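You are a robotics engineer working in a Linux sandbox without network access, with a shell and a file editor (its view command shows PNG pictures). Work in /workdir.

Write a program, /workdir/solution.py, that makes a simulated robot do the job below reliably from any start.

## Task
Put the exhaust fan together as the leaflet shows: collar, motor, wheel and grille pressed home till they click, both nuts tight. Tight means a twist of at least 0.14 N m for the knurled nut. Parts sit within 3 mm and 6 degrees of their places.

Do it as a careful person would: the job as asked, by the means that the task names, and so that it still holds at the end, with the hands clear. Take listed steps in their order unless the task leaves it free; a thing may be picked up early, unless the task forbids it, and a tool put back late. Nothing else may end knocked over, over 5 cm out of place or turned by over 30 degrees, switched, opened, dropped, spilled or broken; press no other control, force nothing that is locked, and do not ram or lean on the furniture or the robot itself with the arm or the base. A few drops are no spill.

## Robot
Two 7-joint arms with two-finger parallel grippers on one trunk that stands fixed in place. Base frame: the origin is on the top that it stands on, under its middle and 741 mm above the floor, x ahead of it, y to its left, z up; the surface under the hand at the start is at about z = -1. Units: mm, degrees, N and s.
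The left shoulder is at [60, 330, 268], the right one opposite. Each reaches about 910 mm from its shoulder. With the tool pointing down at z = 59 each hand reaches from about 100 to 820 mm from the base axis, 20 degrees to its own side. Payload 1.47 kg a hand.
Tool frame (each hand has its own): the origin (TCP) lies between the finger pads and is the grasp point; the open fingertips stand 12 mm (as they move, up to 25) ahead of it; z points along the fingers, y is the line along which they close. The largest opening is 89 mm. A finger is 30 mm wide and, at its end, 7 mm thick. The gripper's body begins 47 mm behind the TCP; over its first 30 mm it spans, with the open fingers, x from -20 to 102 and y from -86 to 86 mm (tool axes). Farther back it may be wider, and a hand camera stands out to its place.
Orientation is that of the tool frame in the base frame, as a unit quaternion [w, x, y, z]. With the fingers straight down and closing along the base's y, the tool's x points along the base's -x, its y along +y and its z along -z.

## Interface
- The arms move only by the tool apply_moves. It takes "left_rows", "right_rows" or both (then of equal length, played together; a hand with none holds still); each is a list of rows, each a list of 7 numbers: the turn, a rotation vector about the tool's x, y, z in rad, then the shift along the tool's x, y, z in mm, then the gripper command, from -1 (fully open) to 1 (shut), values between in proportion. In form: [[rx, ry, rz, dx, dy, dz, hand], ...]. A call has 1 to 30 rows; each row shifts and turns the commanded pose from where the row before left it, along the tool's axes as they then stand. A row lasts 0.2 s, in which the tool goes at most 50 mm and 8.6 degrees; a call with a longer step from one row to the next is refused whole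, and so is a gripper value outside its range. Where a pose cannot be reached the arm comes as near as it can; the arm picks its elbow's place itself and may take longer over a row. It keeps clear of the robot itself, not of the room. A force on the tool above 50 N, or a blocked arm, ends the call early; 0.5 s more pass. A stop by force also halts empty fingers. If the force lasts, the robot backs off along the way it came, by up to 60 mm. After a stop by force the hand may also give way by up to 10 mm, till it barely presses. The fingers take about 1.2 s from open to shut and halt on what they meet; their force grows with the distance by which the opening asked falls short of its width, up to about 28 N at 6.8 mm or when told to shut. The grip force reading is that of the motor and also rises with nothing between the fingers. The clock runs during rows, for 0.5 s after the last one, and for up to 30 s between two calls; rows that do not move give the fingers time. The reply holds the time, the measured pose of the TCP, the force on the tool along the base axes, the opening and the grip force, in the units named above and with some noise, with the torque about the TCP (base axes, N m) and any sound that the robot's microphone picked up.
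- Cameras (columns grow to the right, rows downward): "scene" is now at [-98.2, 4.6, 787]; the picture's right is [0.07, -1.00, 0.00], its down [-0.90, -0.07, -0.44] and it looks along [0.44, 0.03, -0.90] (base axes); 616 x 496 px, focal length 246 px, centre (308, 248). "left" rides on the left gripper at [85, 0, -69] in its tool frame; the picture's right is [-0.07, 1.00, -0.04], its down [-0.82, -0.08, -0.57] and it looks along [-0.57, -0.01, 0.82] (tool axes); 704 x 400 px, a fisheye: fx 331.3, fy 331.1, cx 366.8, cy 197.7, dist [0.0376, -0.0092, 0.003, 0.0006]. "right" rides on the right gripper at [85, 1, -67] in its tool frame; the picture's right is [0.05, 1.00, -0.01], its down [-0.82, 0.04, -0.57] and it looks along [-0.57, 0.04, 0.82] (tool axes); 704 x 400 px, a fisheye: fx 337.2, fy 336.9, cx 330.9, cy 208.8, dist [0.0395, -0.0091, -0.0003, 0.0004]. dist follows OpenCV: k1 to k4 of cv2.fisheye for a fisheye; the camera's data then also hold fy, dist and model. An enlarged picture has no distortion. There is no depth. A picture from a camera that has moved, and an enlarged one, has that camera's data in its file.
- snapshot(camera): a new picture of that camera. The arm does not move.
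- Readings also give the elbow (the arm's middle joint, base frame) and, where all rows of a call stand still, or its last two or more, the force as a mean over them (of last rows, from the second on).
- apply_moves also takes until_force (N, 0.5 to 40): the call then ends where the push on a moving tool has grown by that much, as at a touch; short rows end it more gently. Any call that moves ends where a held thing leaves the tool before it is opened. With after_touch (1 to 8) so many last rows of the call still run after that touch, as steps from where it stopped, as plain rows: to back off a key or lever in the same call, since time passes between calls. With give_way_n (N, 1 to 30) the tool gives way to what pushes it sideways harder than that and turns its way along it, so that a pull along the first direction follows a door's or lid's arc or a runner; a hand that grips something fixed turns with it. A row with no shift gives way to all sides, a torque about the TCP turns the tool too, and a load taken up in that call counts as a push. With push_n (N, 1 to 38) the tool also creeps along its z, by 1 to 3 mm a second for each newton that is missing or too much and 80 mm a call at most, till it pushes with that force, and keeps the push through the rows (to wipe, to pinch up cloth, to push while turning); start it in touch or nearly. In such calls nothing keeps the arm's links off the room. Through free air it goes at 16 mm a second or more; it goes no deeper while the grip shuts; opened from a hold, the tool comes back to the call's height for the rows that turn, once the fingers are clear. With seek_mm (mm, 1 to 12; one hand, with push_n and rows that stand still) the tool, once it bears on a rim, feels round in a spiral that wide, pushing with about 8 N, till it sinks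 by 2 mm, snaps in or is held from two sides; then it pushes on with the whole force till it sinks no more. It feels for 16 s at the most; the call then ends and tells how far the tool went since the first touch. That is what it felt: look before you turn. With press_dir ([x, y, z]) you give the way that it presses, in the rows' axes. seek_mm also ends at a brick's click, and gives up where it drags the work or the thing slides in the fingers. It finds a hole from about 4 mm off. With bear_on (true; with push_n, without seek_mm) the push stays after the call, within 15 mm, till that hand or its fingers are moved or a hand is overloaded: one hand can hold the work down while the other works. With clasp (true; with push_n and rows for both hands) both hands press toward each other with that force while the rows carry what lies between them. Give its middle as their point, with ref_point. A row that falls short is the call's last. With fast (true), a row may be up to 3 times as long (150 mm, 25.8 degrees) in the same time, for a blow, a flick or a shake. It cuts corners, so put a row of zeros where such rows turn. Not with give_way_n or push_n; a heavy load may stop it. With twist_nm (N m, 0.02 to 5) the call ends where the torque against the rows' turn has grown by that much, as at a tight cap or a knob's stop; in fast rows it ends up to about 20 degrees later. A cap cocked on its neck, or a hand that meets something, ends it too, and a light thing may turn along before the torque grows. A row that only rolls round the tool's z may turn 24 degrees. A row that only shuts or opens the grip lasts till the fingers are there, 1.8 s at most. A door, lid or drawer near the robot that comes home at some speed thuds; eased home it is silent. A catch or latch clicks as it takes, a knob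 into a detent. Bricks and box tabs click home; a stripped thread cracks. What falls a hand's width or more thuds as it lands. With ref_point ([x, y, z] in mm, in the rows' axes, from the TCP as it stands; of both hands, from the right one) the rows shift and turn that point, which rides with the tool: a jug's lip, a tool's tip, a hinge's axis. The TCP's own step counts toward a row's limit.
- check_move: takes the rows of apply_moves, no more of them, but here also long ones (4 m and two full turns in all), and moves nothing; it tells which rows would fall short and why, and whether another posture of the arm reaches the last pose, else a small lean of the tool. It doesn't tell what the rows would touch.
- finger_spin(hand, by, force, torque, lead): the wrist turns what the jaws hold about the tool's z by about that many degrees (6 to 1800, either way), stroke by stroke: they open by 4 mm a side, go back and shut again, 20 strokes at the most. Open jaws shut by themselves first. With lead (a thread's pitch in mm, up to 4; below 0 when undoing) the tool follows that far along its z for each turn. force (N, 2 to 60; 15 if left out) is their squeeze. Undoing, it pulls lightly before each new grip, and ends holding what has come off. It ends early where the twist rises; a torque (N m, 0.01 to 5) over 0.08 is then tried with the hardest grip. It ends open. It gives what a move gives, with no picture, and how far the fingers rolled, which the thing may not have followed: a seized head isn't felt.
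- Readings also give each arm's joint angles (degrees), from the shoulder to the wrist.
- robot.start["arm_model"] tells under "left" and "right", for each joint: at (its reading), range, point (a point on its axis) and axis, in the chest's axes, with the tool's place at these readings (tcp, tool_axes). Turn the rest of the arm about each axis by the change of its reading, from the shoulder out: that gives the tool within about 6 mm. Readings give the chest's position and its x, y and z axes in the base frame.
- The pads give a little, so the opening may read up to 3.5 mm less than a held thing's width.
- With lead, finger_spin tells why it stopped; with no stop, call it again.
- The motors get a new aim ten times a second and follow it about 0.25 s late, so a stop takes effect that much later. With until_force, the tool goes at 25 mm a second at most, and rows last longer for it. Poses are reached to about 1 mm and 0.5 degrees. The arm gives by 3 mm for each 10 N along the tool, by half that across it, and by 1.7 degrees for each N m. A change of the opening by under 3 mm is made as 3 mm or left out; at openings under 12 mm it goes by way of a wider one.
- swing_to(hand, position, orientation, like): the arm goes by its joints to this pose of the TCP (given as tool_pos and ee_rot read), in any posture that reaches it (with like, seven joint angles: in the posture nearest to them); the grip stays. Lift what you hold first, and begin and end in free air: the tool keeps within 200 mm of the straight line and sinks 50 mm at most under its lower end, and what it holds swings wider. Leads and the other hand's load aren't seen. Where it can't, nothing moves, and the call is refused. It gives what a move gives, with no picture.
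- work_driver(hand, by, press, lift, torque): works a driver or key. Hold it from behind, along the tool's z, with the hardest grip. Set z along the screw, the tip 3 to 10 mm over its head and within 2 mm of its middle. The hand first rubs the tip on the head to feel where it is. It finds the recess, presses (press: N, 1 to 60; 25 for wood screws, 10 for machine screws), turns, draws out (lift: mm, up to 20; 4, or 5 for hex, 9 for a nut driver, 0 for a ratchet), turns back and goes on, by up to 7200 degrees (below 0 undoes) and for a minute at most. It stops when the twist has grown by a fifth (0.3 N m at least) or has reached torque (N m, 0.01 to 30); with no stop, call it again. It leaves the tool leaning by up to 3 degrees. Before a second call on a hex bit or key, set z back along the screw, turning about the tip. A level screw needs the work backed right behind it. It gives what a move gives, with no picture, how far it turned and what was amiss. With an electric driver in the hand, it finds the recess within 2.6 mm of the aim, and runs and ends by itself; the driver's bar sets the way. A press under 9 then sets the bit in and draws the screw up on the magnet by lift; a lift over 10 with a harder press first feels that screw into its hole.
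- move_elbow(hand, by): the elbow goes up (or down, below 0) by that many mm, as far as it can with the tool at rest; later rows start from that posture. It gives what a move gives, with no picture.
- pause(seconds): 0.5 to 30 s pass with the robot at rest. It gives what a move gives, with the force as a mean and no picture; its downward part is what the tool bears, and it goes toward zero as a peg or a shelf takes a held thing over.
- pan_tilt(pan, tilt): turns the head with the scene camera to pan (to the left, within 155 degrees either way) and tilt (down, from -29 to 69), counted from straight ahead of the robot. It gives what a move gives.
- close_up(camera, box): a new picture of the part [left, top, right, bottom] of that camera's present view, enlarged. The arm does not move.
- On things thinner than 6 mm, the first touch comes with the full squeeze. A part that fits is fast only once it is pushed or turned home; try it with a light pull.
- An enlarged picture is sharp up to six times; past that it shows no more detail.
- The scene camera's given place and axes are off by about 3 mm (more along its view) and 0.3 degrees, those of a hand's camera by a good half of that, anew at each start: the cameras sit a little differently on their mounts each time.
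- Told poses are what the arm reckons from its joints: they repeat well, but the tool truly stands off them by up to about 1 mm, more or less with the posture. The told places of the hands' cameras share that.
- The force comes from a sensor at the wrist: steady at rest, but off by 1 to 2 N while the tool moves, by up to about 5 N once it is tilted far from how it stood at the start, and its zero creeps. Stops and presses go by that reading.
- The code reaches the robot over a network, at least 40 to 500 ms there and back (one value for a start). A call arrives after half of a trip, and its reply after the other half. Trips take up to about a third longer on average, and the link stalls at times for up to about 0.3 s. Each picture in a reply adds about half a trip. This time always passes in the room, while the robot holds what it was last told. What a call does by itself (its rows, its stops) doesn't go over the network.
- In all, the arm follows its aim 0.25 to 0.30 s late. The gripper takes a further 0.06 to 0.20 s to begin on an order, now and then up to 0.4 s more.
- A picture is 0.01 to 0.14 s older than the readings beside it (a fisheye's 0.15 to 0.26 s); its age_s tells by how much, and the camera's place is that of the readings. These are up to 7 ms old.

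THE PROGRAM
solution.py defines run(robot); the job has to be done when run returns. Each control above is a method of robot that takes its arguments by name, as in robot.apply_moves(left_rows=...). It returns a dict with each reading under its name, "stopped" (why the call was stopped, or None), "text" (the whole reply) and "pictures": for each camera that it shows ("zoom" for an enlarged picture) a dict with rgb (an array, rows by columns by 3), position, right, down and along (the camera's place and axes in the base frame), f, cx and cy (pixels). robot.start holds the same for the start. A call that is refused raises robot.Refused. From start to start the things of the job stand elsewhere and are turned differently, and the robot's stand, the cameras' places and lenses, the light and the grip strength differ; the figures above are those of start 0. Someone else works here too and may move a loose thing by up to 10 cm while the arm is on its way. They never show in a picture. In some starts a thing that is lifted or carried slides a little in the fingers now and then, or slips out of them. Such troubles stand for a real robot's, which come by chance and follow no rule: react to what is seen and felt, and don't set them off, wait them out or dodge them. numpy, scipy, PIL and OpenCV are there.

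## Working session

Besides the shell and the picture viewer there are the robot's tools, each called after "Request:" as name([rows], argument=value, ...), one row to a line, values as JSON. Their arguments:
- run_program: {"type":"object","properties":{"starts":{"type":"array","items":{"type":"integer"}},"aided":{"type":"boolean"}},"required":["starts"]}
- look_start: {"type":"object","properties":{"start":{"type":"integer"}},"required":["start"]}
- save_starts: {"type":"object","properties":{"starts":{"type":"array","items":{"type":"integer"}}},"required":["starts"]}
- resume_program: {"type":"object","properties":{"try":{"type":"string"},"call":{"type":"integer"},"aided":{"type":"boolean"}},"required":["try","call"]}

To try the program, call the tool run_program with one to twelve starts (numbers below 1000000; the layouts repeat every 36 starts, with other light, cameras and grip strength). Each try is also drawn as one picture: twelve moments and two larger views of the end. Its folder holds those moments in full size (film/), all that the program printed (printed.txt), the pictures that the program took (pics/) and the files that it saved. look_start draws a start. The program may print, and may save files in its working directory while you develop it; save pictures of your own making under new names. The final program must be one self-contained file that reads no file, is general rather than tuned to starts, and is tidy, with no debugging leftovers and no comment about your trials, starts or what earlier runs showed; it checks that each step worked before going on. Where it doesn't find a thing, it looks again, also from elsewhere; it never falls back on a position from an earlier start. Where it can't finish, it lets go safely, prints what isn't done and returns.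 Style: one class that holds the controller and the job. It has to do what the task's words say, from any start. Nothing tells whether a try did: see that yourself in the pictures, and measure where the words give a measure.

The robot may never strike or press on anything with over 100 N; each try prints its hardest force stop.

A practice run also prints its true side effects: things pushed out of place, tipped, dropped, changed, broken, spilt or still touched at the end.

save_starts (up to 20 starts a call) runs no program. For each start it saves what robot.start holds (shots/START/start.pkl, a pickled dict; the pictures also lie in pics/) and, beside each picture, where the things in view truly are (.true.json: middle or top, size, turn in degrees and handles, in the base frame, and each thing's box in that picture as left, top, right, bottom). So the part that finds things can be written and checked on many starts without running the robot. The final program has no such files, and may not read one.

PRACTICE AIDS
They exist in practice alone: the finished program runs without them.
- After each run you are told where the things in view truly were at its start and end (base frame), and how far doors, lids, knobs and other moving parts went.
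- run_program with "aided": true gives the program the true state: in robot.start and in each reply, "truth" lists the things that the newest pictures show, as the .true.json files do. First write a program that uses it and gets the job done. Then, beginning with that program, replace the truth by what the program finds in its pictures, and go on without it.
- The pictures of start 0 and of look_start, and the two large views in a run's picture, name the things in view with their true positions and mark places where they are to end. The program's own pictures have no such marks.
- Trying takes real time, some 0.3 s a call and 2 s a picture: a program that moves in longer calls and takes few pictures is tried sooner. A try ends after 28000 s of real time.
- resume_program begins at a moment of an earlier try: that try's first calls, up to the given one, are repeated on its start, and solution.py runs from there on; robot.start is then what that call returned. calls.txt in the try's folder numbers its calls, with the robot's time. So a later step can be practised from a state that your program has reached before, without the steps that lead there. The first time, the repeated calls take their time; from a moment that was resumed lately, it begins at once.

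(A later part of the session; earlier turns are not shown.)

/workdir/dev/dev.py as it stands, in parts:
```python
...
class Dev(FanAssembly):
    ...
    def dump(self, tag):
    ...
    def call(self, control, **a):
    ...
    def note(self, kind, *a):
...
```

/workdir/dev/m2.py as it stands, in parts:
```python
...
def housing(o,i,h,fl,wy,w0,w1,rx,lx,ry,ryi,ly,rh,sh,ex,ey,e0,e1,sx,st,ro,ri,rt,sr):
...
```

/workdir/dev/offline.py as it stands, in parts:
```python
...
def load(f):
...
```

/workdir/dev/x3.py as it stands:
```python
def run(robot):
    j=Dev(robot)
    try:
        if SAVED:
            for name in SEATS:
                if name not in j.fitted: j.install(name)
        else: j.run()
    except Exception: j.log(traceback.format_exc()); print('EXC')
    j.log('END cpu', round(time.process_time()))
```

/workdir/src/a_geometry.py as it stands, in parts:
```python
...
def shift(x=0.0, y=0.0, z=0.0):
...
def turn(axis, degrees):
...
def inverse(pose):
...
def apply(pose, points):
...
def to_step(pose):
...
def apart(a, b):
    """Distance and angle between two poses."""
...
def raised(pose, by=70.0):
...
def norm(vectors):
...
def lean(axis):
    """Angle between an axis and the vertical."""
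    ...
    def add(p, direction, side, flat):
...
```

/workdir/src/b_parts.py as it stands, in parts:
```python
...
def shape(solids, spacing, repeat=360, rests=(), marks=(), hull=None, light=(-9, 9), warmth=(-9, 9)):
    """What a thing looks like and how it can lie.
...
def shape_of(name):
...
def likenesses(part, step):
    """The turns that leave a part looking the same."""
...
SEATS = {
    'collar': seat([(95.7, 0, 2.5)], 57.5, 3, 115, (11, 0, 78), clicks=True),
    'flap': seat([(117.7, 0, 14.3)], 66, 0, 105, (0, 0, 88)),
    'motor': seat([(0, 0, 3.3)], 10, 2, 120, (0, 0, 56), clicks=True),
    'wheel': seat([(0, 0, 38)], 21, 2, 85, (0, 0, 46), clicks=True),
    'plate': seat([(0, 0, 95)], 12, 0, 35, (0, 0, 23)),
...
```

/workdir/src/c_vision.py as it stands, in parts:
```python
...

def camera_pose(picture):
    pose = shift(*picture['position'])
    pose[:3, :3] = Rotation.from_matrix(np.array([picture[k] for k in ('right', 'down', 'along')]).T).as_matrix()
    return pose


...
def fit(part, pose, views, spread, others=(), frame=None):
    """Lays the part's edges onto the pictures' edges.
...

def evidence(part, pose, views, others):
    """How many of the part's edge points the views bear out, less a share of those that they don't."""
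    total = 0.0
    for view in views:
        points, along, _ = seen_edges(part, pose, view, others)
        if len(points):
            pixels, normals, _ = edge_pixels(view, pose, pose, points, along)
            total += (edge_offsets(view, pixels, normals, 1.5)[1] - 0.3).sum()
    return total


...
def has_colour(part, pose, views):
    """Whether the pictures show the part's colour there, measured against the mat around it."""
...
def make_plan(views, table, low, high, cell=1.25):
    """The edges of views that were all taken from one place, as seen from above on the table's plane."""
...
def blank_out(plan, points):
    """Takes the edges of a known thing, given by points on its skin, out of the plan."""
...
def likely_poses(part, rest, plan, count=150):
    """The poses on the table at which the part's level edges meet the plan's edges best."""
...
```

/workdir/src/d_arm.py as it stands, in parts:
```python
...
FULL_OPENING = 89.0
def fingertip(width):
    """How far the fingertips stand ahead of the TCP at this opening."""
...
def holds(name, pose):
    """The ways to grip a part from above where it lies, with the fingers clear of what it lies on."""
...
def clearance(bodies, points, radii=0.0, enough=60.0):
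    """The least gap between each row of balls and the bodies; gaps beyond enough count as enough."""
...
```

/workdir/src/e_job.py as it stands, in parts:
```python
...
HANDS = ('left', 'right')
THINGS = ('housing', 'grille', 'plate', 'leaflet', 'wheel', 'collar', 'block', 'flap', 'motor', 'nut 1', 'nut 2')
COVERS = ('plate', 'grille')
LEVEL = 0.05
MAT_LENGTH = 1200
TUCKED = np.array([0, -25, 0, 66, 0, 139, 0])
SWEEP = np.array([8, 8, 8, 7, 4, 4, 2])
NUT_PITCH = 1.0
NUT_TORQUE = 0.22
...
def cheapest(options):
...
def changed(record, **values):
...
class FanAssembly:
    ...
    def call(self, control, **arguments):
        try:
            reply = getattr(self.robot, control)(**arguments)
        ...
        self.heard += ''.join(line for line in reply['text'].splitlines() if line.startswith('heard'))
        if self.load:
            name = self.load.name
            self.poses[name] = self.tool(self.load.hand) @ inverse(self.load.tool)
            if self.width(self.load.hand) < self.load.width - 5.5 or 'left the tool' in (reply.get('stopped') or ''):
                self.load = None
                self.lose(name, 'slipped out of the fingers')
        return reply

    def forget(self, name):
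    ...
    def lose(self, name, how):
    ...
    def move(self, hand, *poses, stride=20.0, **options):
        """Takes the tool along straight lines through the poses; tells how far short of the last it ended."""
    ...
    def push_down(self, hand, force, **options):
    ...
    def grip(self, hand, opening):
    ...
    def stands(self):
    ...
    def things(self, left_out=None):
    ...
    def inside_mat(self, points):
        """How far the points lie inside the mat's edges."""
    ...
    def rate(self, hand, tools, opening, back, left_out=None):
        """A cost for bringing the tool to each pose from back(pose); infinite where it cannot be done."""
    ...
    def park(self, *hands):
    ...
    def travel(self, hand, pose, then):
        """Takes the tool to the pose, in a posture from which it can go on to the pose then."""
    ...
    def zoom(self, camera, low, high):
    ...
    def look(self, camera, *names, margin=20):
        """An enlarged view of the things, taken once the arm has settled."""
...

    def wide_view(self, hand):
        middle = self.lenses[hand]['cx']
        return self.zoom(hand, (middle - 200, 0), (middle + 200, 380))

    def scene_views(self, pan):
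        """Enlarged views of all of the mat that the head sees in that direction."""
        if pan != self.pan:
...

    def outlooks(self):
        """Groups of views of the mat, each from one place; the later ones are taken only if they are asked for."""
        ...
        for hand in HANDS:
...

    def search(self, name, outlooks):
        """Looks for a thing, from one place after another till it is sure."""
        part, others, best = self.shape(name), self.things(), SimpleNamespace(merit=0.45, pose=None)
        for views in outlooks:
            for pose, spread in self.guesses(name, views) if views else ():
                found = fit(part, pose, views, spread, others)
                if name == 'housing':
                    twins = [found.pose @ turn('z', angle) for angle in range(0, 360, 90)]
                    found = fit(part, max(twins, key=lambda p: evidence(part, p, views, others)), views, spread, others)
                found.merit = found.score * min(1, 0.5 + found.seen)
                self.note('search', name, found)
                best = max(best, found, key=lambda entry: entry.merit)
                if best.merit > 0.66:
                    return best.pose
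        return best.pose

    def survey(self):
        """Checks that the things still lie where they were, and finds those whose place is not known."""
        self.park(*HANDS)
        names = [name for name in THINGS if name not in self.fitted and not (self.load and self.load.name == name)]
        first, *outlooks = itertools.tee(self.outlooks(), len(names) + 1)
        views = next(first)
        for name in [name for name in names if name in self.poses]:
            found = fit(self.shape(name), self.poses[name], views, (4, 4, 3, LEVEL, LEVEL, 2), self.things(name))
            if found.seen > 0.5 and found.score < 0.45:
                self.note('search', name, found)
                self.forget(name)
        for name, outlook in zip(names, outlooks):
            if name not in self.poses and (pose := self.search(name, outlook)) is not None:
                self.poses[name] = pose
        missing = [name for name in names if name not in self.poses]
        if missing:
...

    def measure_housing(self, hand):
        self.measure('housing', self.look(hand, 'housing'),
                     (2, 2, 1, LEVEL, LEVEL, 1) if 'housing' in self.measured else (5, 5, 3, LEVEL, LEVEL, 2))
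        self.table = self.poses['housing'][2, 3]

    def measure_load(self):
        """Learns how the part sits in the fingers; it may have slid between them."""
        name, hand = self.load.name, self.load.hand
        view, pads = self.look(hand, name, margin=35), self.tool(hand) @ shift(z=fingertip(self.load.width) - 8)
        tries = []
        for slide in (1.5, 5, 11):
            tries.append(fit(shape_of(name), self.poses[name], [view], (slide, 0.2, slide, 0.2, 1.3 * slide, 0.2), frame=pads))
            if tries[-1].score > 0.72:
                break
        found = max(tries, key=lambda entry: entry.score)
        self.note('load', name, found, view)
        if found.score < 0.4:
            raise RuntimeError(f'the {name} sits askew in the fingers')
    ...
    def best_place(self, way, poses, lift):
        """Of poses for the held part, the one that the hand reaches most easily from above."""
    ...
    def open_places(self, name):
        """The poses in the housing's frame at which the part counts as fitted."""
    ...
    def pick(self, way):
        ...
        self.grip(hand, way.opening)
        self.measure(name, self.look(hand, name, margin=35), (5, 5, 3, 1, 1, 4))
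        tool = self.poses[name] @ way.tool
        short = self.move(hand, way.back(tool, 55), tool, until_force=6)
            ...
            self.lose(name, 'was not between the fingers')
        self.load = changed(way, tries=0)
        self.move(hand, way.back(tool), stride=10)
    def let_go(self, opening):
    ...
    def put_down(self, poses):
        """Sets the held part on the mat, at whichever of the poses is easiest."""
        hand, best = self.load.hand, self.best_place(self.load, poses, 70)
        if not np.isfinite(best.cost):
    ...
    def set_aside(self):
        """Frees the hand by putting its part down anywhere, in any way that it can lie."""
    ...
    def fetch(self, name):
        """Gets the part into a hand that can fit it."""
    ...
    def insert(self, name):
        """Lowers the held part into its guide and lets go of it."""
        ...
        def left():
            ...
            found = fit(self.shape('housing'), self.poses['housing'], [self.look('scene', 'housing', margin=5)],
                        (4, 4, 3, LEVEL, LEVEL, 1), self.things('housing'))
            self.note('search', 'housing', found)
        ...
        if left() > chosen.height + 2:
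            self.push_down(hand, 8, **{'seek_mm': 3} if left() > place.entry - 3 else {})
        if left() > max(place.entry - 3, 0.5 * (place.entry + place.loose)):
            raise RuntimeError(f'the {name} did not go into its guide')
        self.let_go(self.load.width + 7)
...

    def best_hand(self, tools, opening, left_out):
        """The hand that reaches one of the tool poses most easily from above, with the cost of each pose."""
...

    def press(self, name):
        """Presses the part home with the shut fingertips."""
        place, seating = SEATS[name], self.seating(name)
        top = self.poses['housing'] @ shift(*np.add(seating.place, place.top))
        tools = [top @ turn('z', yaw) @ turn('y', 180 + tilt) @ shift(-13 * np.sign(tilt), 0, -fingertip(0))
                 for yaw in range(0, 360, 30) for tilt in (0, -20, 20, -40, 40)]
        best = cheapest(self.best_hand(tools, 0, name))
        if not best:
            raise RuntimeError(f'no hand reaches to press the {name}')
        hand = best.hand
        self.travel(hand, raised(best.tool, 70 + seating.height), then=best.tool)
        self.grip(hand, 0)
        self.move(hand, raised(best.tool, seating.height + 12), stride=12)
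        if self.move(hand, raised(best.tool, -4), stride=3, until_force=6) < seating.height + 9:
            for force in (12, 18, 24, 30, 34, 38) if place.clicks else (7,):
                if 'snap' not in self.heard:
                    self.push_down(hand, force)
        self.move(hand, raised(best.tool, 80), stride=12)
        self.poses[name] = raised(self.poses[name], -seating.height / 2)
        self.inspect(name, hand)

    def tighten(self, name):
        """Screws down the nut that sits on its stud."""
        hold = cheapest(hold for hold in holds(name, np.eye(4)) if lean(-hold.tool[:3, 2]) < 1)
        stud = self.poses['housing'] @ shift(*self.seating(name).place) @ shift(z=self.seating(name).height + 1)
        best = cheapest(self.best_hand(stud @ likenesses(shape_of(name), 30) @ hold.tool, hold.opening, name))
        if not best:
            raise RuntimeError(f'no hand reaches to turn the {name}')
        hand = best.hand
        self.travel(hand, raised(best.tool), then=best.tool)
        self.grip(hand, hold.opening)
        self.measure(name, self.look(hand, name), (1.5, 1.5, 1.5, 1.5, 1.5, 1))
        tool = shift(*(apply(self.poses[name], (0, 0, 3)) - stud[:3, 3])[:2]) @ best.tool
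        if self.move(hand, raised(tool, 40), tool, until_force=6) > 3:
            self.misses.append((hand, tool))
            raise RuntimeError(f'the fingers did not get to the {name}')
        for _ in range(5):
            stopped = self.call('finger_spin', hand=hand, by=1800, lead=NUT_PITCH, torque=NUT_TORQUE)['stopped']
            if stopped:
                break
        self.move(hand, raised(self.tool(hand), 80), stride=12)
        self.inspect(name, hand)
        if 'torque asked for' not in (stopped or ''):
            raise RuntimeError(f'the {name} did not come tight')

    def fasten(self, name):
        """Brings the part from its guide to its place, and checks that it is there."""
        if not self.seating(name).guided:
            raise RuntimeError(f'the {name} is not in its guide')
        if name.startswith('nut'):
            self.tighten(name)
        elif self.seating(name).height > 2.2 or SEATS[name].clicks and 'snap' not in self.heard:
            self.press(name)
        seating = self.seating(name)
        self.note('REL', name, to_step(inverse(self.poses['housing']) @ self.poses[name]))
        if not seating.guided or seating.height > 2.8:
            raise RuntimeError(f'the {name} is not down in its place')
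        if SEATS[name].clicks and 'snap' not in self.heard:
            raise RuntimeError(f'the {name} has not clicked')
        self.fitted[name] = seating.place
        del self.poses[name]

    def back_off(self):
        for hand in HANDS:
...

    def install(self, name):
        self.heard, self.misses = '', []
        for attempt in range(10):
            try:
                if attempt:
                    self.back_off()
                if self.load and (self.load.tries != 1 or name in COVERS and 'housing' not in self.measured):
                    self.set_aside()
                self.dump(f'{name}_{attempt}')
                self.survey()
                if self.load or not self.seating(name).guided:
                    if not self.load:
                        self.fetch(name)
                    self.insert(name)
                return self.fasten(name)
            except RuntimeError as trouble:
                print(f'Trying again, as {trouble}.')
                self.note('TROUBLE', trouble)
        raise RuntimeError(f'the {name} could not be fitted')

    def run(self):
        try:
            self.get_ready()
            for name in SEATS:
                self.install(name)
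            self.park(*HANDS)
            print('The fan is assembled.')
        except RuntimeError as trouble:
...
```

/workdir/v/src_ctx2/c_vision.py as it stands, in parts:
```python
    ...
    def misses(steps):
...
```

View /workdir/v/a.png

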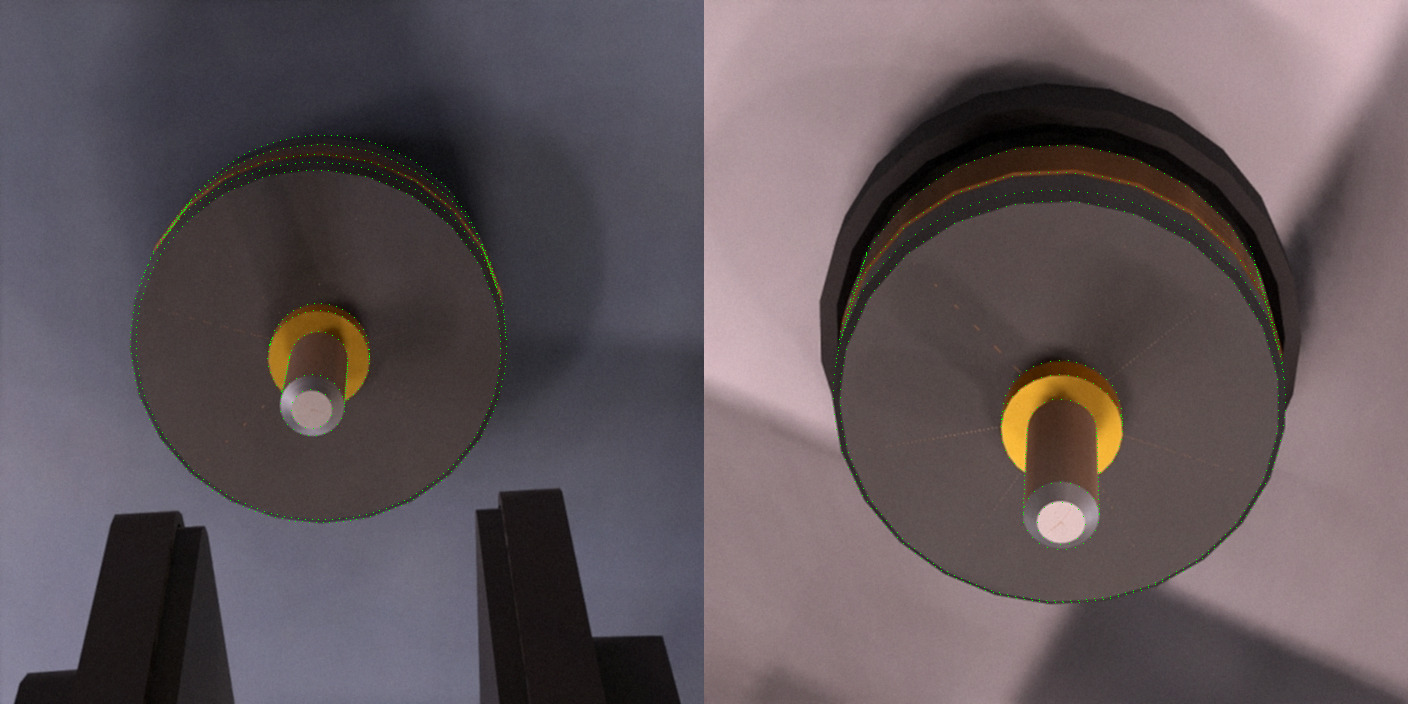

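```bash
cd /workdir && cat > dev/ed.py <<'E'
import re
def sub(path, old, new, count=1):
    s=open(path).read()
    assert s.count(old)>=1, ('missing', old[:80])
    assert count!=1 or s.count(old)==1, ('ambiguous', old[:80])
    open(path,'w').write(s.replace(old,new))
def method(name, text, path='/workdir/src/e_job.py'):
    """replace a method / function by name (text may hold several or none)"""
    s=open(path).read()
    m=re.search(r'^( *)def '+name+r'\(', s, re.M); assert m, name
    ind=m.group(1); rest=s[m.end():]
    e=re.search(r'\n\n+(?= {0,%d}\S)'%len(ind), rest)
    end=m.end()+(e.start() if e else len(rest.rstrip('\n')))
    text=text.strip('\n')
    if not text: s=s[:m.start()]+s[m.end()+e.end():]
    else: s=s[:m.start()]+text+s[end:]
    open(path,'w').write(s)
J='/workdir/src/e_job.py'; V='/workdir/src/c_vision.py'; A='/workdir/src/d_arm.py'; B='/workdir/src/b_parts.py'; G='/workdir/src/a_geometry.py'
E
cp -r src v/src_ctx3
python3 - <<'E'
from dev.ed import *
sub(V,'''def evidence(''','''def best_fit(part, guesses, views, others=(), frame=None):
    """Fits from one guess (pose, spread) after another till one fits well; a later one has to be clearly better."""
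    best = None
    for pose, spread in guesses:
        found = fit(part, pose, views, spread, others, frame)
        if best is None or found.score > best.score + 0.06:
            best = found
        if best.score > 0.7:
            break
    return best


def flat(shifted, turned):
    """The spread of a thing that lies level at a known height."""
    return shifted, shifted, SURE, SURE, SURE, turned


def evidence(''')
sub(V,'''def camera_pose(picture):''','''SURE = 0.05


def camera_pose(picture):''')
sub(J,"LEVEL = 0.05\n","")
method('outlooks','''
    def visit(self, point):
        """Brings a hand's camera over the point, and tells which hand that is."""
        best = self.best_hand([shift(*point) @ turn('z', yaw) @ turn('y', 180 + tilt) @ shift(z=-130)
                               for yaw in range(0, 360, 30) for tilt in (0, -25, 25, -50, 50)], FULL_OPENING)
        self.travel(best.hand, best.tool, then=best.tool)
        return best.hand

    def outlooks(self):
        """Groups of views of the mat, each from one place; the later ones are taken only if they are asked for."""
        yield self.scene_views(0)
        for hand in HANDS:
            yield [self.wide_view(hand)]
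        lost = [pose for name, pose in self.last_seen.items() if name not in {**self.poses, **self.fitted}]
        for pose in lost + [self.poses[name] for name in ('housing', 'grille', 'wheel') if name in self.poses]:
            with contextlib.suppress(RuntimeError):
                yield [self.wide_view(self.visit((*pose[:2, 3], 150)))]
''')
method('wide_view','''
    def wide_view(self, hand):
        self.call('pause', seconds=0.5)
        middle = self.lenses[hand]['cx']
        return self.zoom(hand, (middle - 200, 0), (middle + 200, 380))
''')
method('guesses','''
    def lying_poses(self, name, views, rests, support=None, height=0):
        """Poses at which the views may show the thing lying on the mat, or at that height on another thing."""
        part, others = self.shape(name), self.things()
        area = (apply(self.poses[support], shape_of(support).skin)[:, :2] if support
                else cv2.boxPoints(cv2.minAreaRect(self.mat)))
        plan = make_plan(views, self.table + height, area.min(0) - 150, area.max(0) + 150)
        for known in set(self.poses) - {support}:
            blank_out(plan, apply(self.poses[known], self.shape(known).skin))

        def possible(pose):
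            middle = apply(pose, part.middle)
            if support and np.abs(apply(inverse(self.poses[support]), middle)[:2]).max() > 110:
                return False
            return (self.inside_mat(middle) > -20 and all(norm(middle - at[:3, 3]) > 22 for _, at in others)
                    and clearance(others + self.stands(), apply(pose, part.skin)[None])[0] > -9
                    and (support and part.radius > 30 or has_colour(part, pose, views)))

        for rest in rests:
            yield from itertools.islice(filter(possible, likely_poses(part, rest, plan)), 2 if support else 4)

    def guesses(self, name, views):
        """Poses at which the views may show the thing."""
        rests = self.shape(name).rests
        if name == 'flap' and 'block' in self.poses:
            yield raised(self.poses['block'], 8)
        if name not in self.last_seen:
            yield from self.lying_poses(name, views, [rests[name in ('collar', 'leaflet', 'flap')]])
            return
        if name in SEATS and 'housing' in self.poses:
            yield raised(self.seating(name, self.last_seen[name]).pose, SEATS[name].loose)
        yield from self.lying_poses(name, views, rests)
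        for support, height in ('housing', 97 if 'plate' in self.fitted else 3), ('plate', 2), ('grille', 38):
            if name in SEATS and support in self.poses:
                yield from self.lying_poses(name, views, rests, support, height)
''')
method('search','''
    def search(self, name, outlooks):
        """Looks for a thing, from one place after another till it is sure."""
        part, others, best = self.shape(name), self.things(), SimpleNamespace(merit=0.45, pose=None)

        def tried(pose, spread):
            found = fit(part, pose, views, spread, others)
            self.note('search', name, found)
            return changed(found, merit=found.score * min(1, 0.5 + found.seen))

        for doubt, views in enumerate(filter(None, outlooks)):
            tries = []
            for pose in self.guesses(name, views):
                tries.append(tried(pose, flat(4, 4)))
                if name == 'housing':
                    tries[-1] = tried(self.right_way_round(tries[-1].pose, views), flat(2, 2))
                if tries[-1].merit > 0.66:
                    return tries[-1].pose
            tries.sort(key=lambda entry: -entry.merit)
            if name in self.last_seen and name in SEATS:
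                tries += [tried(entry.pose, (6, 6, 6, 8, 8, 6)) for entry in tries[:4]]
            best = max([best, *tries], key=lambda entry: entry.merit)
            if best.merit > 0.66 - 0.06 * doubt and best.pose is not None:
                break
        return best.pose

    def right_way_round(self, pose, views):
        """The housing's pose with its outlet on the side where the views show it."""
        return max((pose @ turn('z', angle) for angle in range(0, 360, 90)),
                   key=lambda twin: evidence(self.shape('housing'), twin, views, self.things('housing')))
''')
method('survey','''
    def survey(self, *needed):
        """Checks that the things still lie where they were, and finds those whose place is not known."""
        self.park(*HANDS)
        names = [name for name in THINGS if name not in self.fitted and not (self.load and self.load.name == name)]
        first, *outlooks = itertools.tee(self.outlooks(), len(names) + 1)
        views = next(first)
        for name in [name for name in names if name in self.poses]:
            found = best_fit(self.shape(name), [(self.poses[name], flat(5, 2))], views, self.things(name))
            if found.seen > 0.5 and found.score < 0.42:
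                self.note('search', name, found)
                self.forget(name)
            elif found.seen > 0.5 and name not in self.measured:
                self.poses[name] = found.pose
        for name, outlook in zip(names, outlooks):
            if name not in self.poses:
                pose = self.search(name, outlook if name in needed else itertools.islice(outlook, 3))
                if pose is not None:
                    self.poses[name] = pose
        for name in needed:
            if name not in self.poses:
                raise RuntimeError(f'the {name} was not found')
''')
method('measure','''
    def measure(self, name, view, *guesses):
        """Learns the exact place of a thing from a hand's view."""
        found = best_fit(self.shape(name), guesses, [view], self.things(name))
        self.note('measure', name, found, view)
        if found.seen > 0.1 and found.score < 0.45:
            self.lose(name, 'is no longer where it was')
        if found.score >= 0.45:
            self.poses[name] = found.pose
            self.measured.add(name)
''')
method('measure_housing','''
    def measure_housing(self, hand):
        """Learns the housing's exact place, and with it the table's height."""
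        view, pose = self.look(hand, 'housing'), self.poses['housing']
        if 'housing' not in self.measured:
            pose = self.right_way_round(fit(self.shape('housing'), pose, [view], (6, 6, 3, SURE, SURE, 2)).pose, [view])
        self.measure('housing', view, (pose, (2, 2, 1, SURE, SURE, 1)), (pose, (8, 8, 1, SURE, SURE, 4)))
        for name in set(self.poses) - self.measured:
            self.poses[name] = raised(self.poses[name], self.poses['housing'][2, 3] - self.table)
        self.table = self.poses['housing'][2, 3]

    def visit_housing(self):
        """Looks at the housing from over its outlet, which shows even when it is covered."""
        hand = self.visit(apply(self.poses['housing'], (60, 0, 110)))
        self.measure_housing(hand)
        return hand
''')
method('measure_load','''
    def measure_load(self):
        """Learns how the part sits in the fingers; it may have slid between them."""
        name, hand = self.load.name, self.load.hand
        view, pads = self.look(hand, name, margin=35), self.tool(hand) @ shift(z=fingertip(self.load.width) - 8)
        guesses = [(self.poses[name], (slide, 0.2, slide, 0.2, 1.3 * slide, 0.2)) for slide in (1.5, 5, 11)]
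        found = best_fit(shape_of(name), guesses, [view], frame=pads)
        self.note('load', name, found, view)
        if found.score < 0.4:
            raise RuntimeError(f'the {name} sits askew in the fingers')
        self.poses[name], self.load.tool = found.pose, inverse(found.pose) @ self.tool(hand)
''')
sub(J,'''        self.measure(name, self.look(hand, name, margin=35), (5, 5, 3, 1, 1, 4))
''','''        self.measure(name, self.look(hand, name, margin=45),
                     *((way.pose, spread) for spread in (flat(5, 4), flat(12, 10), (5, 5, 4, 4, 4, 4))))
''')
sub(J,"self.load = changed(way, tries=0)","self.load, self.heard = changed(way, tries=0), ''")
sub(J,'''        if self.load:
            down = best.pose @ self.load.tool
            self.move(hand, raised(down, 35), raised(down, -6), stride=4, until_force=3)
            self.let_go(self.load.opening)
''','''        if self.load:
            down = best.pose @ self.load.tool
            self.move(hand, raised(down, 35), raised(down, -6), stride=4, until_force=3)
            self.let_go(self.load.opening)
            self.poses[name] = best.pose
''')
sub(J,"hand, best = self.load.hand, self.best_place(self.load, poses, 70)","name, hand, best = self.load.name, self.load.hand, self.best_place(self.load, poses, 70)")
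sub(J,'''                        (4, 4, 3, LEVEL, LEVEL, 1), self.things('housing'))''','''                        flat(5, 1), self.things('housing'))''')
sub(J,'''            self.push_down(hand, 8, **{'seek_mm': 3} if left() > place.entry - 3 else {})
        if left() > max(place.entry - 3, 0.5 * (place.entry + place.loose)):
''','''            self.push_down(hand, 10)
        entered = max(place.entry - 4, 0.5 * (place.entry + place.loose))
        if left() > entered:
            self.push_down(hand, 8, seek_mm=3)
        if left() > entered:
''')
method('inspect','''
    def inspect(self, name, hand=None):
        """Looks how the part sits in the housing."""
        if name in COVERS:
            hand = self.visit_housing()
        else:
            hand = hand or self.visit((*self.poses[name][:2, 3], 80))
            self.measure_housing(hand)
        seating = self.seating(name)
        self.measure(name, self.look(hand, name, margin=35),
                     (raised(seating.pose, seating.height / 2), (SURE, SURE, 2 + seating.height / 3, 0.5, 0.5, 0.5)),
                     (self.poses[name], (4, 4, 4, 4, 4, 3)))
''')
method('seating','''
    def seating(self, name, pose=None):
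        """How the part stands to the nearest of its places: how high above it, and whether it is in its guide."""
        within = inverse(self.poses['housing']) @ (self.poses[name] if pose is None else pose)
        nearest = min(self.open_places(name), key=lambda place: sum(apart(place, within)))
        off = inverse(nearest) @ within
        turned = apart(nearest, within)[1] if shape_of(name).repeat else lean(off[:3, 2])
        return SimpleNamespace(place=tuple(nearest[:3, 3]), pose=self.poses['housing'] @ nearest, height=max(off[2, 3], 0),
                               near=norm(off[:2, 3]) < 20 and turned < 20,
                               guided=norm(off[:2, 3]) < 4 and turned < 7 and -4 < off[2, 3] < SEATS[name].entry - 1.5)
''')
method('best_hand','''
    def best_hand(self, tools, opening, left_out=None):
        """The hand and the one of the tool poses that it reaches most easily from above, upright if it can."""
        tools, options = np.array(tools), []
        for hand in HANDS:
            costs = (self.rate(hand, tools, opening, raised, left_out) + lean(-tools[:, :3, 2].T) / 10
                     + [np.dot(apart(self.tool(hand), tool), (0.003, 0.005)) for tool in tools])
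            options.append(SimpleNamespace(hand=hand, tool=tools[np.argmin(costs)], cost=costs.min()))
        if not cheapest(options):
            raise RuntimeError('no hand reaches the place')
        return cheapest(options)
''')
method('press','''
    def press(self, name):
        """Presses the part home with the shut fingertips; tells how high above its place they felt it."""
        place, seating = SEATS[name], self.seating(name)
        top = self.poses['housing'] @ shift(*np.add(seating.place, place.top))
        best = self.best_hand([raised(top, seating.height + 6) @ turn('z', yaw) @ turn('y', 180 + tilt)
                               @ shift(-13 * np.sign(tilt), 0, -fingertip(0))
                               for yaw in range(0, 360, 30) for tilt in (0, -20, 20, -40, 40)], 0)
        hand, home = best.hand, inverse(self.poses['housing']) @ raised(best.tool, -seating.height - 6)

        def over(height):
            return raised(self.poses['housing'] @ home, height)

        self.travel(hand, raised(best.tool), then=over(0))
        self.grip(hand, 0)
        if name != 'grille':
            self.measure_housing(hand)
        if self.move(hand, over(seating.height + 40), over(-4), stride=5, until_force=6) > seating.height + 11:
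            self.misses.append((hand, best.tool))
            raise RuntimeError(f'the fingers did not get to the {name}')
        for force in (8, 13, 18, 24, 30, 34, 38):
            self.push_down(hand, force)
            if 'snap' in self.heard or not place.clicks:
                break
        felt = self.tool(hand)[2, 3] - over(0)[2, 3]
        self.move(hand, over(felt + 80), stride=12)
        self.poses[name] = raised(seating.pose, felt)
        self.inspect(name, hand)
        return felt
''')
method('tighten','''
    def tighten(self, name):
        """Screws down the nut that sits on its stud."""
        hold, seating = cheapest(hold for hold in holds(name, np.eye(4)) if lean(-hold.tool[:3, 2]) < 1), self.seating(name)
        best = self.best_hand(raised(seating.pose, seating.height + 1) @ likenesses(shape_of(name), 30) @ hold.tool,
                              hold.opening, name)
        hand, within = best.hand, inverse(self.poses['housing']) @ best.tool
        self.travel(hand, raised(best.tool), then=best.tool)
        self.grip(hand, hold.opening)
        self.measure_housing(hand)
        tool = self.poses['housing'] @ within
        if self.move(hand, raised(tool, 40), tool, until_force=6) > 3:
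            self.misses.append((hand, tool))
            raise RuntimeError(f'the fingers did not get to the {name}')
        for _ in range(5):
            stopped = self.call('finger_spin', hand=hand, by=1800, lead=NUT_PITCH, torque=NUT_TORQUE)['stopped']
            if stopped:
                break
        self.move(hand, raised(self.tool(hand), 80), stride=12)
        self.inspect(name, hand)
        if 'torque asked for' not in (stopped or ''):
            raise RuntimeError(f'the {name} did not come tight')
''')
method('fasten','''
    def fasten(self, name):
        """Brings the part from its guide to its place, and checks that it is there."""
        if not self.seating(name).guided:
            raise RuntimeError(f'the {name} is not in its guide')
        if name.startswith('nut'):
            self.tighten(name)
        height = self.seating(name).height
        if SEATS[name].clicks or height > 1.5:
            height = self.press(name)
        self.note('REL', name, round(height, 1), to_step(inverse(self.seating(name).pose) @ self.poses[name]))
        if not self.seating(name).guided or height > 2.5:
            raise RuntimeError(f'the {name} is not down in its place')
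        if SEATS[name].clicks and 'snap' not in self.heard:
            raise RuntimeError(f'the {name} has not clicked')
        self.fitted[name] = self.seating(name).place
        del self.poses[name]
''')
method('install','''
    def install(self, name):
        self.heard, self.misses = '', []
        for attempt in range(10):
            try:
                if attempt:
                    self.back_off()
                if self.load and (self.load.tries != 1 or name in COVERS or 'housing' not in self.measured):
                    self.set_aside()
                    self.measured.discard('housing')
                self.dump(f'{name}_{attempt}')
                self.survey('housing', name)
                if not self.load:
                    if 'housing' not in self.measured:
                        self.visit_housing()
                    if self.seating(name).near:
                        self.inspect(name)
                    if not self.seating(name).guided:
                        self.fetch(name)
                if self.load:
                    self.insert(name)
                return self.fasten(name)
            except RuntimeError as trouble:
                print(f'Trying again, as {trouble}.')
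                self.note('TROUBLE', trouble)
        raise RuntimeError(f'the {name} could not be fitted')
''')
E
grep -n LEVEL src/*; sed -i 's/for attempt in range(10)/for attempt in range(ATTEMPTS)/; s/^NUT_PITCH = 1.0/ATTEMPTS = 10\nNUT_PITCH = 1.0/' src/e_job.py; sed -i '1i ATTEMPTS = 5' dev/x3.py; ./build.sh dev/x3.py
```

```text
(no output)
```

Request:
run_program(starts=[3,5,9])

```text
start 3: the program ran to its end; ended at 188 s after 118 calls; force stops 0; side effects: none; picture: runs/023_start3/film.png
truly, at the start (base frame, mm): fan housing middle [174.0, 97.0, 46.0], turned 80.0 degrees; damper flap middle [255.0, -284.0, 44.0], turned -72.0 degrees; inlet plate middle [527.0, -207.0, 4.0], turned 128.0 degrees; duct collar middle [55.0, 473.0, 26.0], turned 68.0 degrees; fan motor middle [311.0, 338.0, 20.0], turned -50.0 degrees; blower wheel middle [171.0, -142.0, 15.0], turned 170.0 degrees; knurled nut middle [348.0, 57.0, 1.0], turned 5.0 degrees; knurled nut middle [399.0, 190.0, 1.0], turned 48.0 degrees; fan grille middle [288.0, 566.0, 20.0], turned 75.0 degrees; leaflet middle [609.0, 242.0, 125.0], turned -87.0 degrees
truly, at the end (base frame, mm): fan housing middle [174.0, 96.0, 46.0], turned 80.0 degrees; damper flap middle [255.0, -284.0, 44.0], turned -72.0 degrees; inlet plate middle [527.0, -207.0, 4.0], turned 128.0 degrees; duct collar middle [195.0, 220.0, 46.0], turned 80.0 degrees; fan motor middle [311.0, 338.0, 20.0], turned -50.0 degrees; blower wheel middle [171.0, -142.0, 15.0], turned 170.0 degrees; knurled nut middle [348.0, 57.0, 1.0], turned 5.0 degrees; knurled nut middle [399.0, 190.0, 1.0], turned 48.0 degrees; fan grille middle [288.0, 566.0, 20.0], turned 75.0 degrees; leaflet middle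 [609.0, 242.0, 125.0], turned -87.0 degrees
Trying again, as no hand reaches the place.
Trying again, as no hand reaches the place.
Trying again, as no hand reaches the place.
Trying again, as no hand reaches the place.
Trying again, as no hand reaches the place.
Stopped, as the collar could not be fitted. Not done: collar, flap, motor, wheel, plate, nut 1, nut 2, grille.

start 5: the program ran to its end; ended at 352 s after 209 calls; force stops 1, the hardest at 50 N; side effects: none; picture: runs/023_start5/film.png
truly, at the start (base frame, mm): fan housing middle [364.0, 34.0, 52.0], turned 178.0 degrees; damper flap middle [235.0, -312.0, 51.0], turned -88.0 degrees; inlet plate middle [427.0, -253.0, 10.0], turned -90.0 degrees; duct collar middle [320.0, 482.0, 33.0], turned 72.0 degrees; fan motor middle [241.0, 225.0, 27.0], turned -109.0 degrees; blower wheel middle [204.0, -105.0, 22.0], turned 126.0 degrees; knurled nut middle [145.0, -246.0, 7.0], turned 14.0 degrees; knurled nut middle [159.0, 17.0, 7.0], turned 24.0 degrees; fan grille middle [458.0, 253.0, 27.0], turned -108.0 degrees; leaflet middle [652.0, -15.0, 132.0], turned -93.0 degrees; slotted block middle [235.0, -313.0, 17.0], turned -88.0 degrees
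truly, at the end (base frame, mm): fan housing middle [368.0, 29.0, 52.0], turned 179.0 degrees; damper flap middle [235.0, -312.0, 51.0], turned -88.0 degrees; inlet plate middle [427.0, -253.0, 10.0], turned -90.0 degrees; duct collar middle [243.0, 32.0, 53.0], turned 179.0 degrees; fan motor middle [241.0, 225.0, 27.0], turned -109.0 degrees; blower wheel middle [204.0, -105.0, 22.0], turned 126.0 degrees; knurled nut middle [145.0, -246.0, 7.0], turned 14.0 degrees; knurled nut middle [159.0, 17.0, 7.0], turned 24.0 degrees; fan grille middle [458.0, 253.0, 27.0], turned -108.0 degrees; slotted block middle [235.0, -313.0, 17.0], turned -88.0 degrees; leaflet middle [652.0, -15.0, 132.0], turned -93.0 degrees
Trying again, as the collar is not down in its place.
Trying again, as the collar is not down in its place.
Trying again, as the collar is not down in its place.
Trying again, as the collar is not down in its place.
Trying again, as the collar is not down in its place.
Stopped, as the collar could not be fitted. Not done: collar, flap, motor, wheel, plate, nut 1, nut 2, grille.

start 9: the program ran to its end; ended at 397 s after 202 calls; force stops 0; side effects: none; picture: runs/023_start9/film.png
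truly, at the start (base frame, mm): fan housing middle [373.0, -155.0, 46.0], turned 97.0 degrees; damper flap middle [193.0, -461.0, 44.0], turned -100.0 degrees; inlet plate middle [445.0, -374.0, 4.0], turned -76.0 degrees; duct collar middle [256.0, 228.0, 26.0], turned 21.0 degrees; fan motor middle [178.0, 86.0, 20.0], turned -125.0 degrees; blower wheel middle [170.0, -191.0, 15.0], turned 58.0 degrees; knurled nut middle [257.0, -372.0, 1.0], turned -161.0 degrees; knurled nut middle [111.0, 43.0, 1.0], turned -85.0 degrees; fan grille middle [534.0, 211.0, 20.0], turned 80.0 degrees; leaflet middle [643.0, -141.0, 125.0], turned -87.0 degrees; slotted block middle [192.0, -462.0, 10.0], turned -100.0 degrees
truly, at the end (base frame, mm): fan housing middle [380.0, -152.0, 46.0], turned 95.0 degrees; damper flap middle [193.0, -461.0, 44.0], turned -100.0 degrees; inlet plate middle [445.0, -374.0, 4.0], turned -76.0 degrees; duct collar middle [368.0, -27.0, 47.0], turned 95.0 degrees; fan motor middle [178.0, 86.0, 20.0], turned -125.0 degrees; blower wheel middle [170.0, -191.0, 15.0], turned 58.0 degrees; knurled nut middle [257.0, -372.0, 1.0], turned -161.0 degrees; knurled nut middle [111.0, 43.0, 1.0], turned -85.0 degrees; fan grille middle [534.0, 211.0, 20.0], turned 80.0 degrees; leaflet middle [643.0, -141.0, 125.0], turned -87.0 degrees
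Trying again, as the collar is not down in its place.
Trying again, as the collar is not down in its place.
Trying again, as the collar is not down in its place.
Trying again, as the collar is not down in its place.
Trying again, as the collar is not down in its place.
Stopped, as the collar could not be fitted. Not done: collar, flap, motor, wheel, plate, nut 1, nut 2, grille.
```

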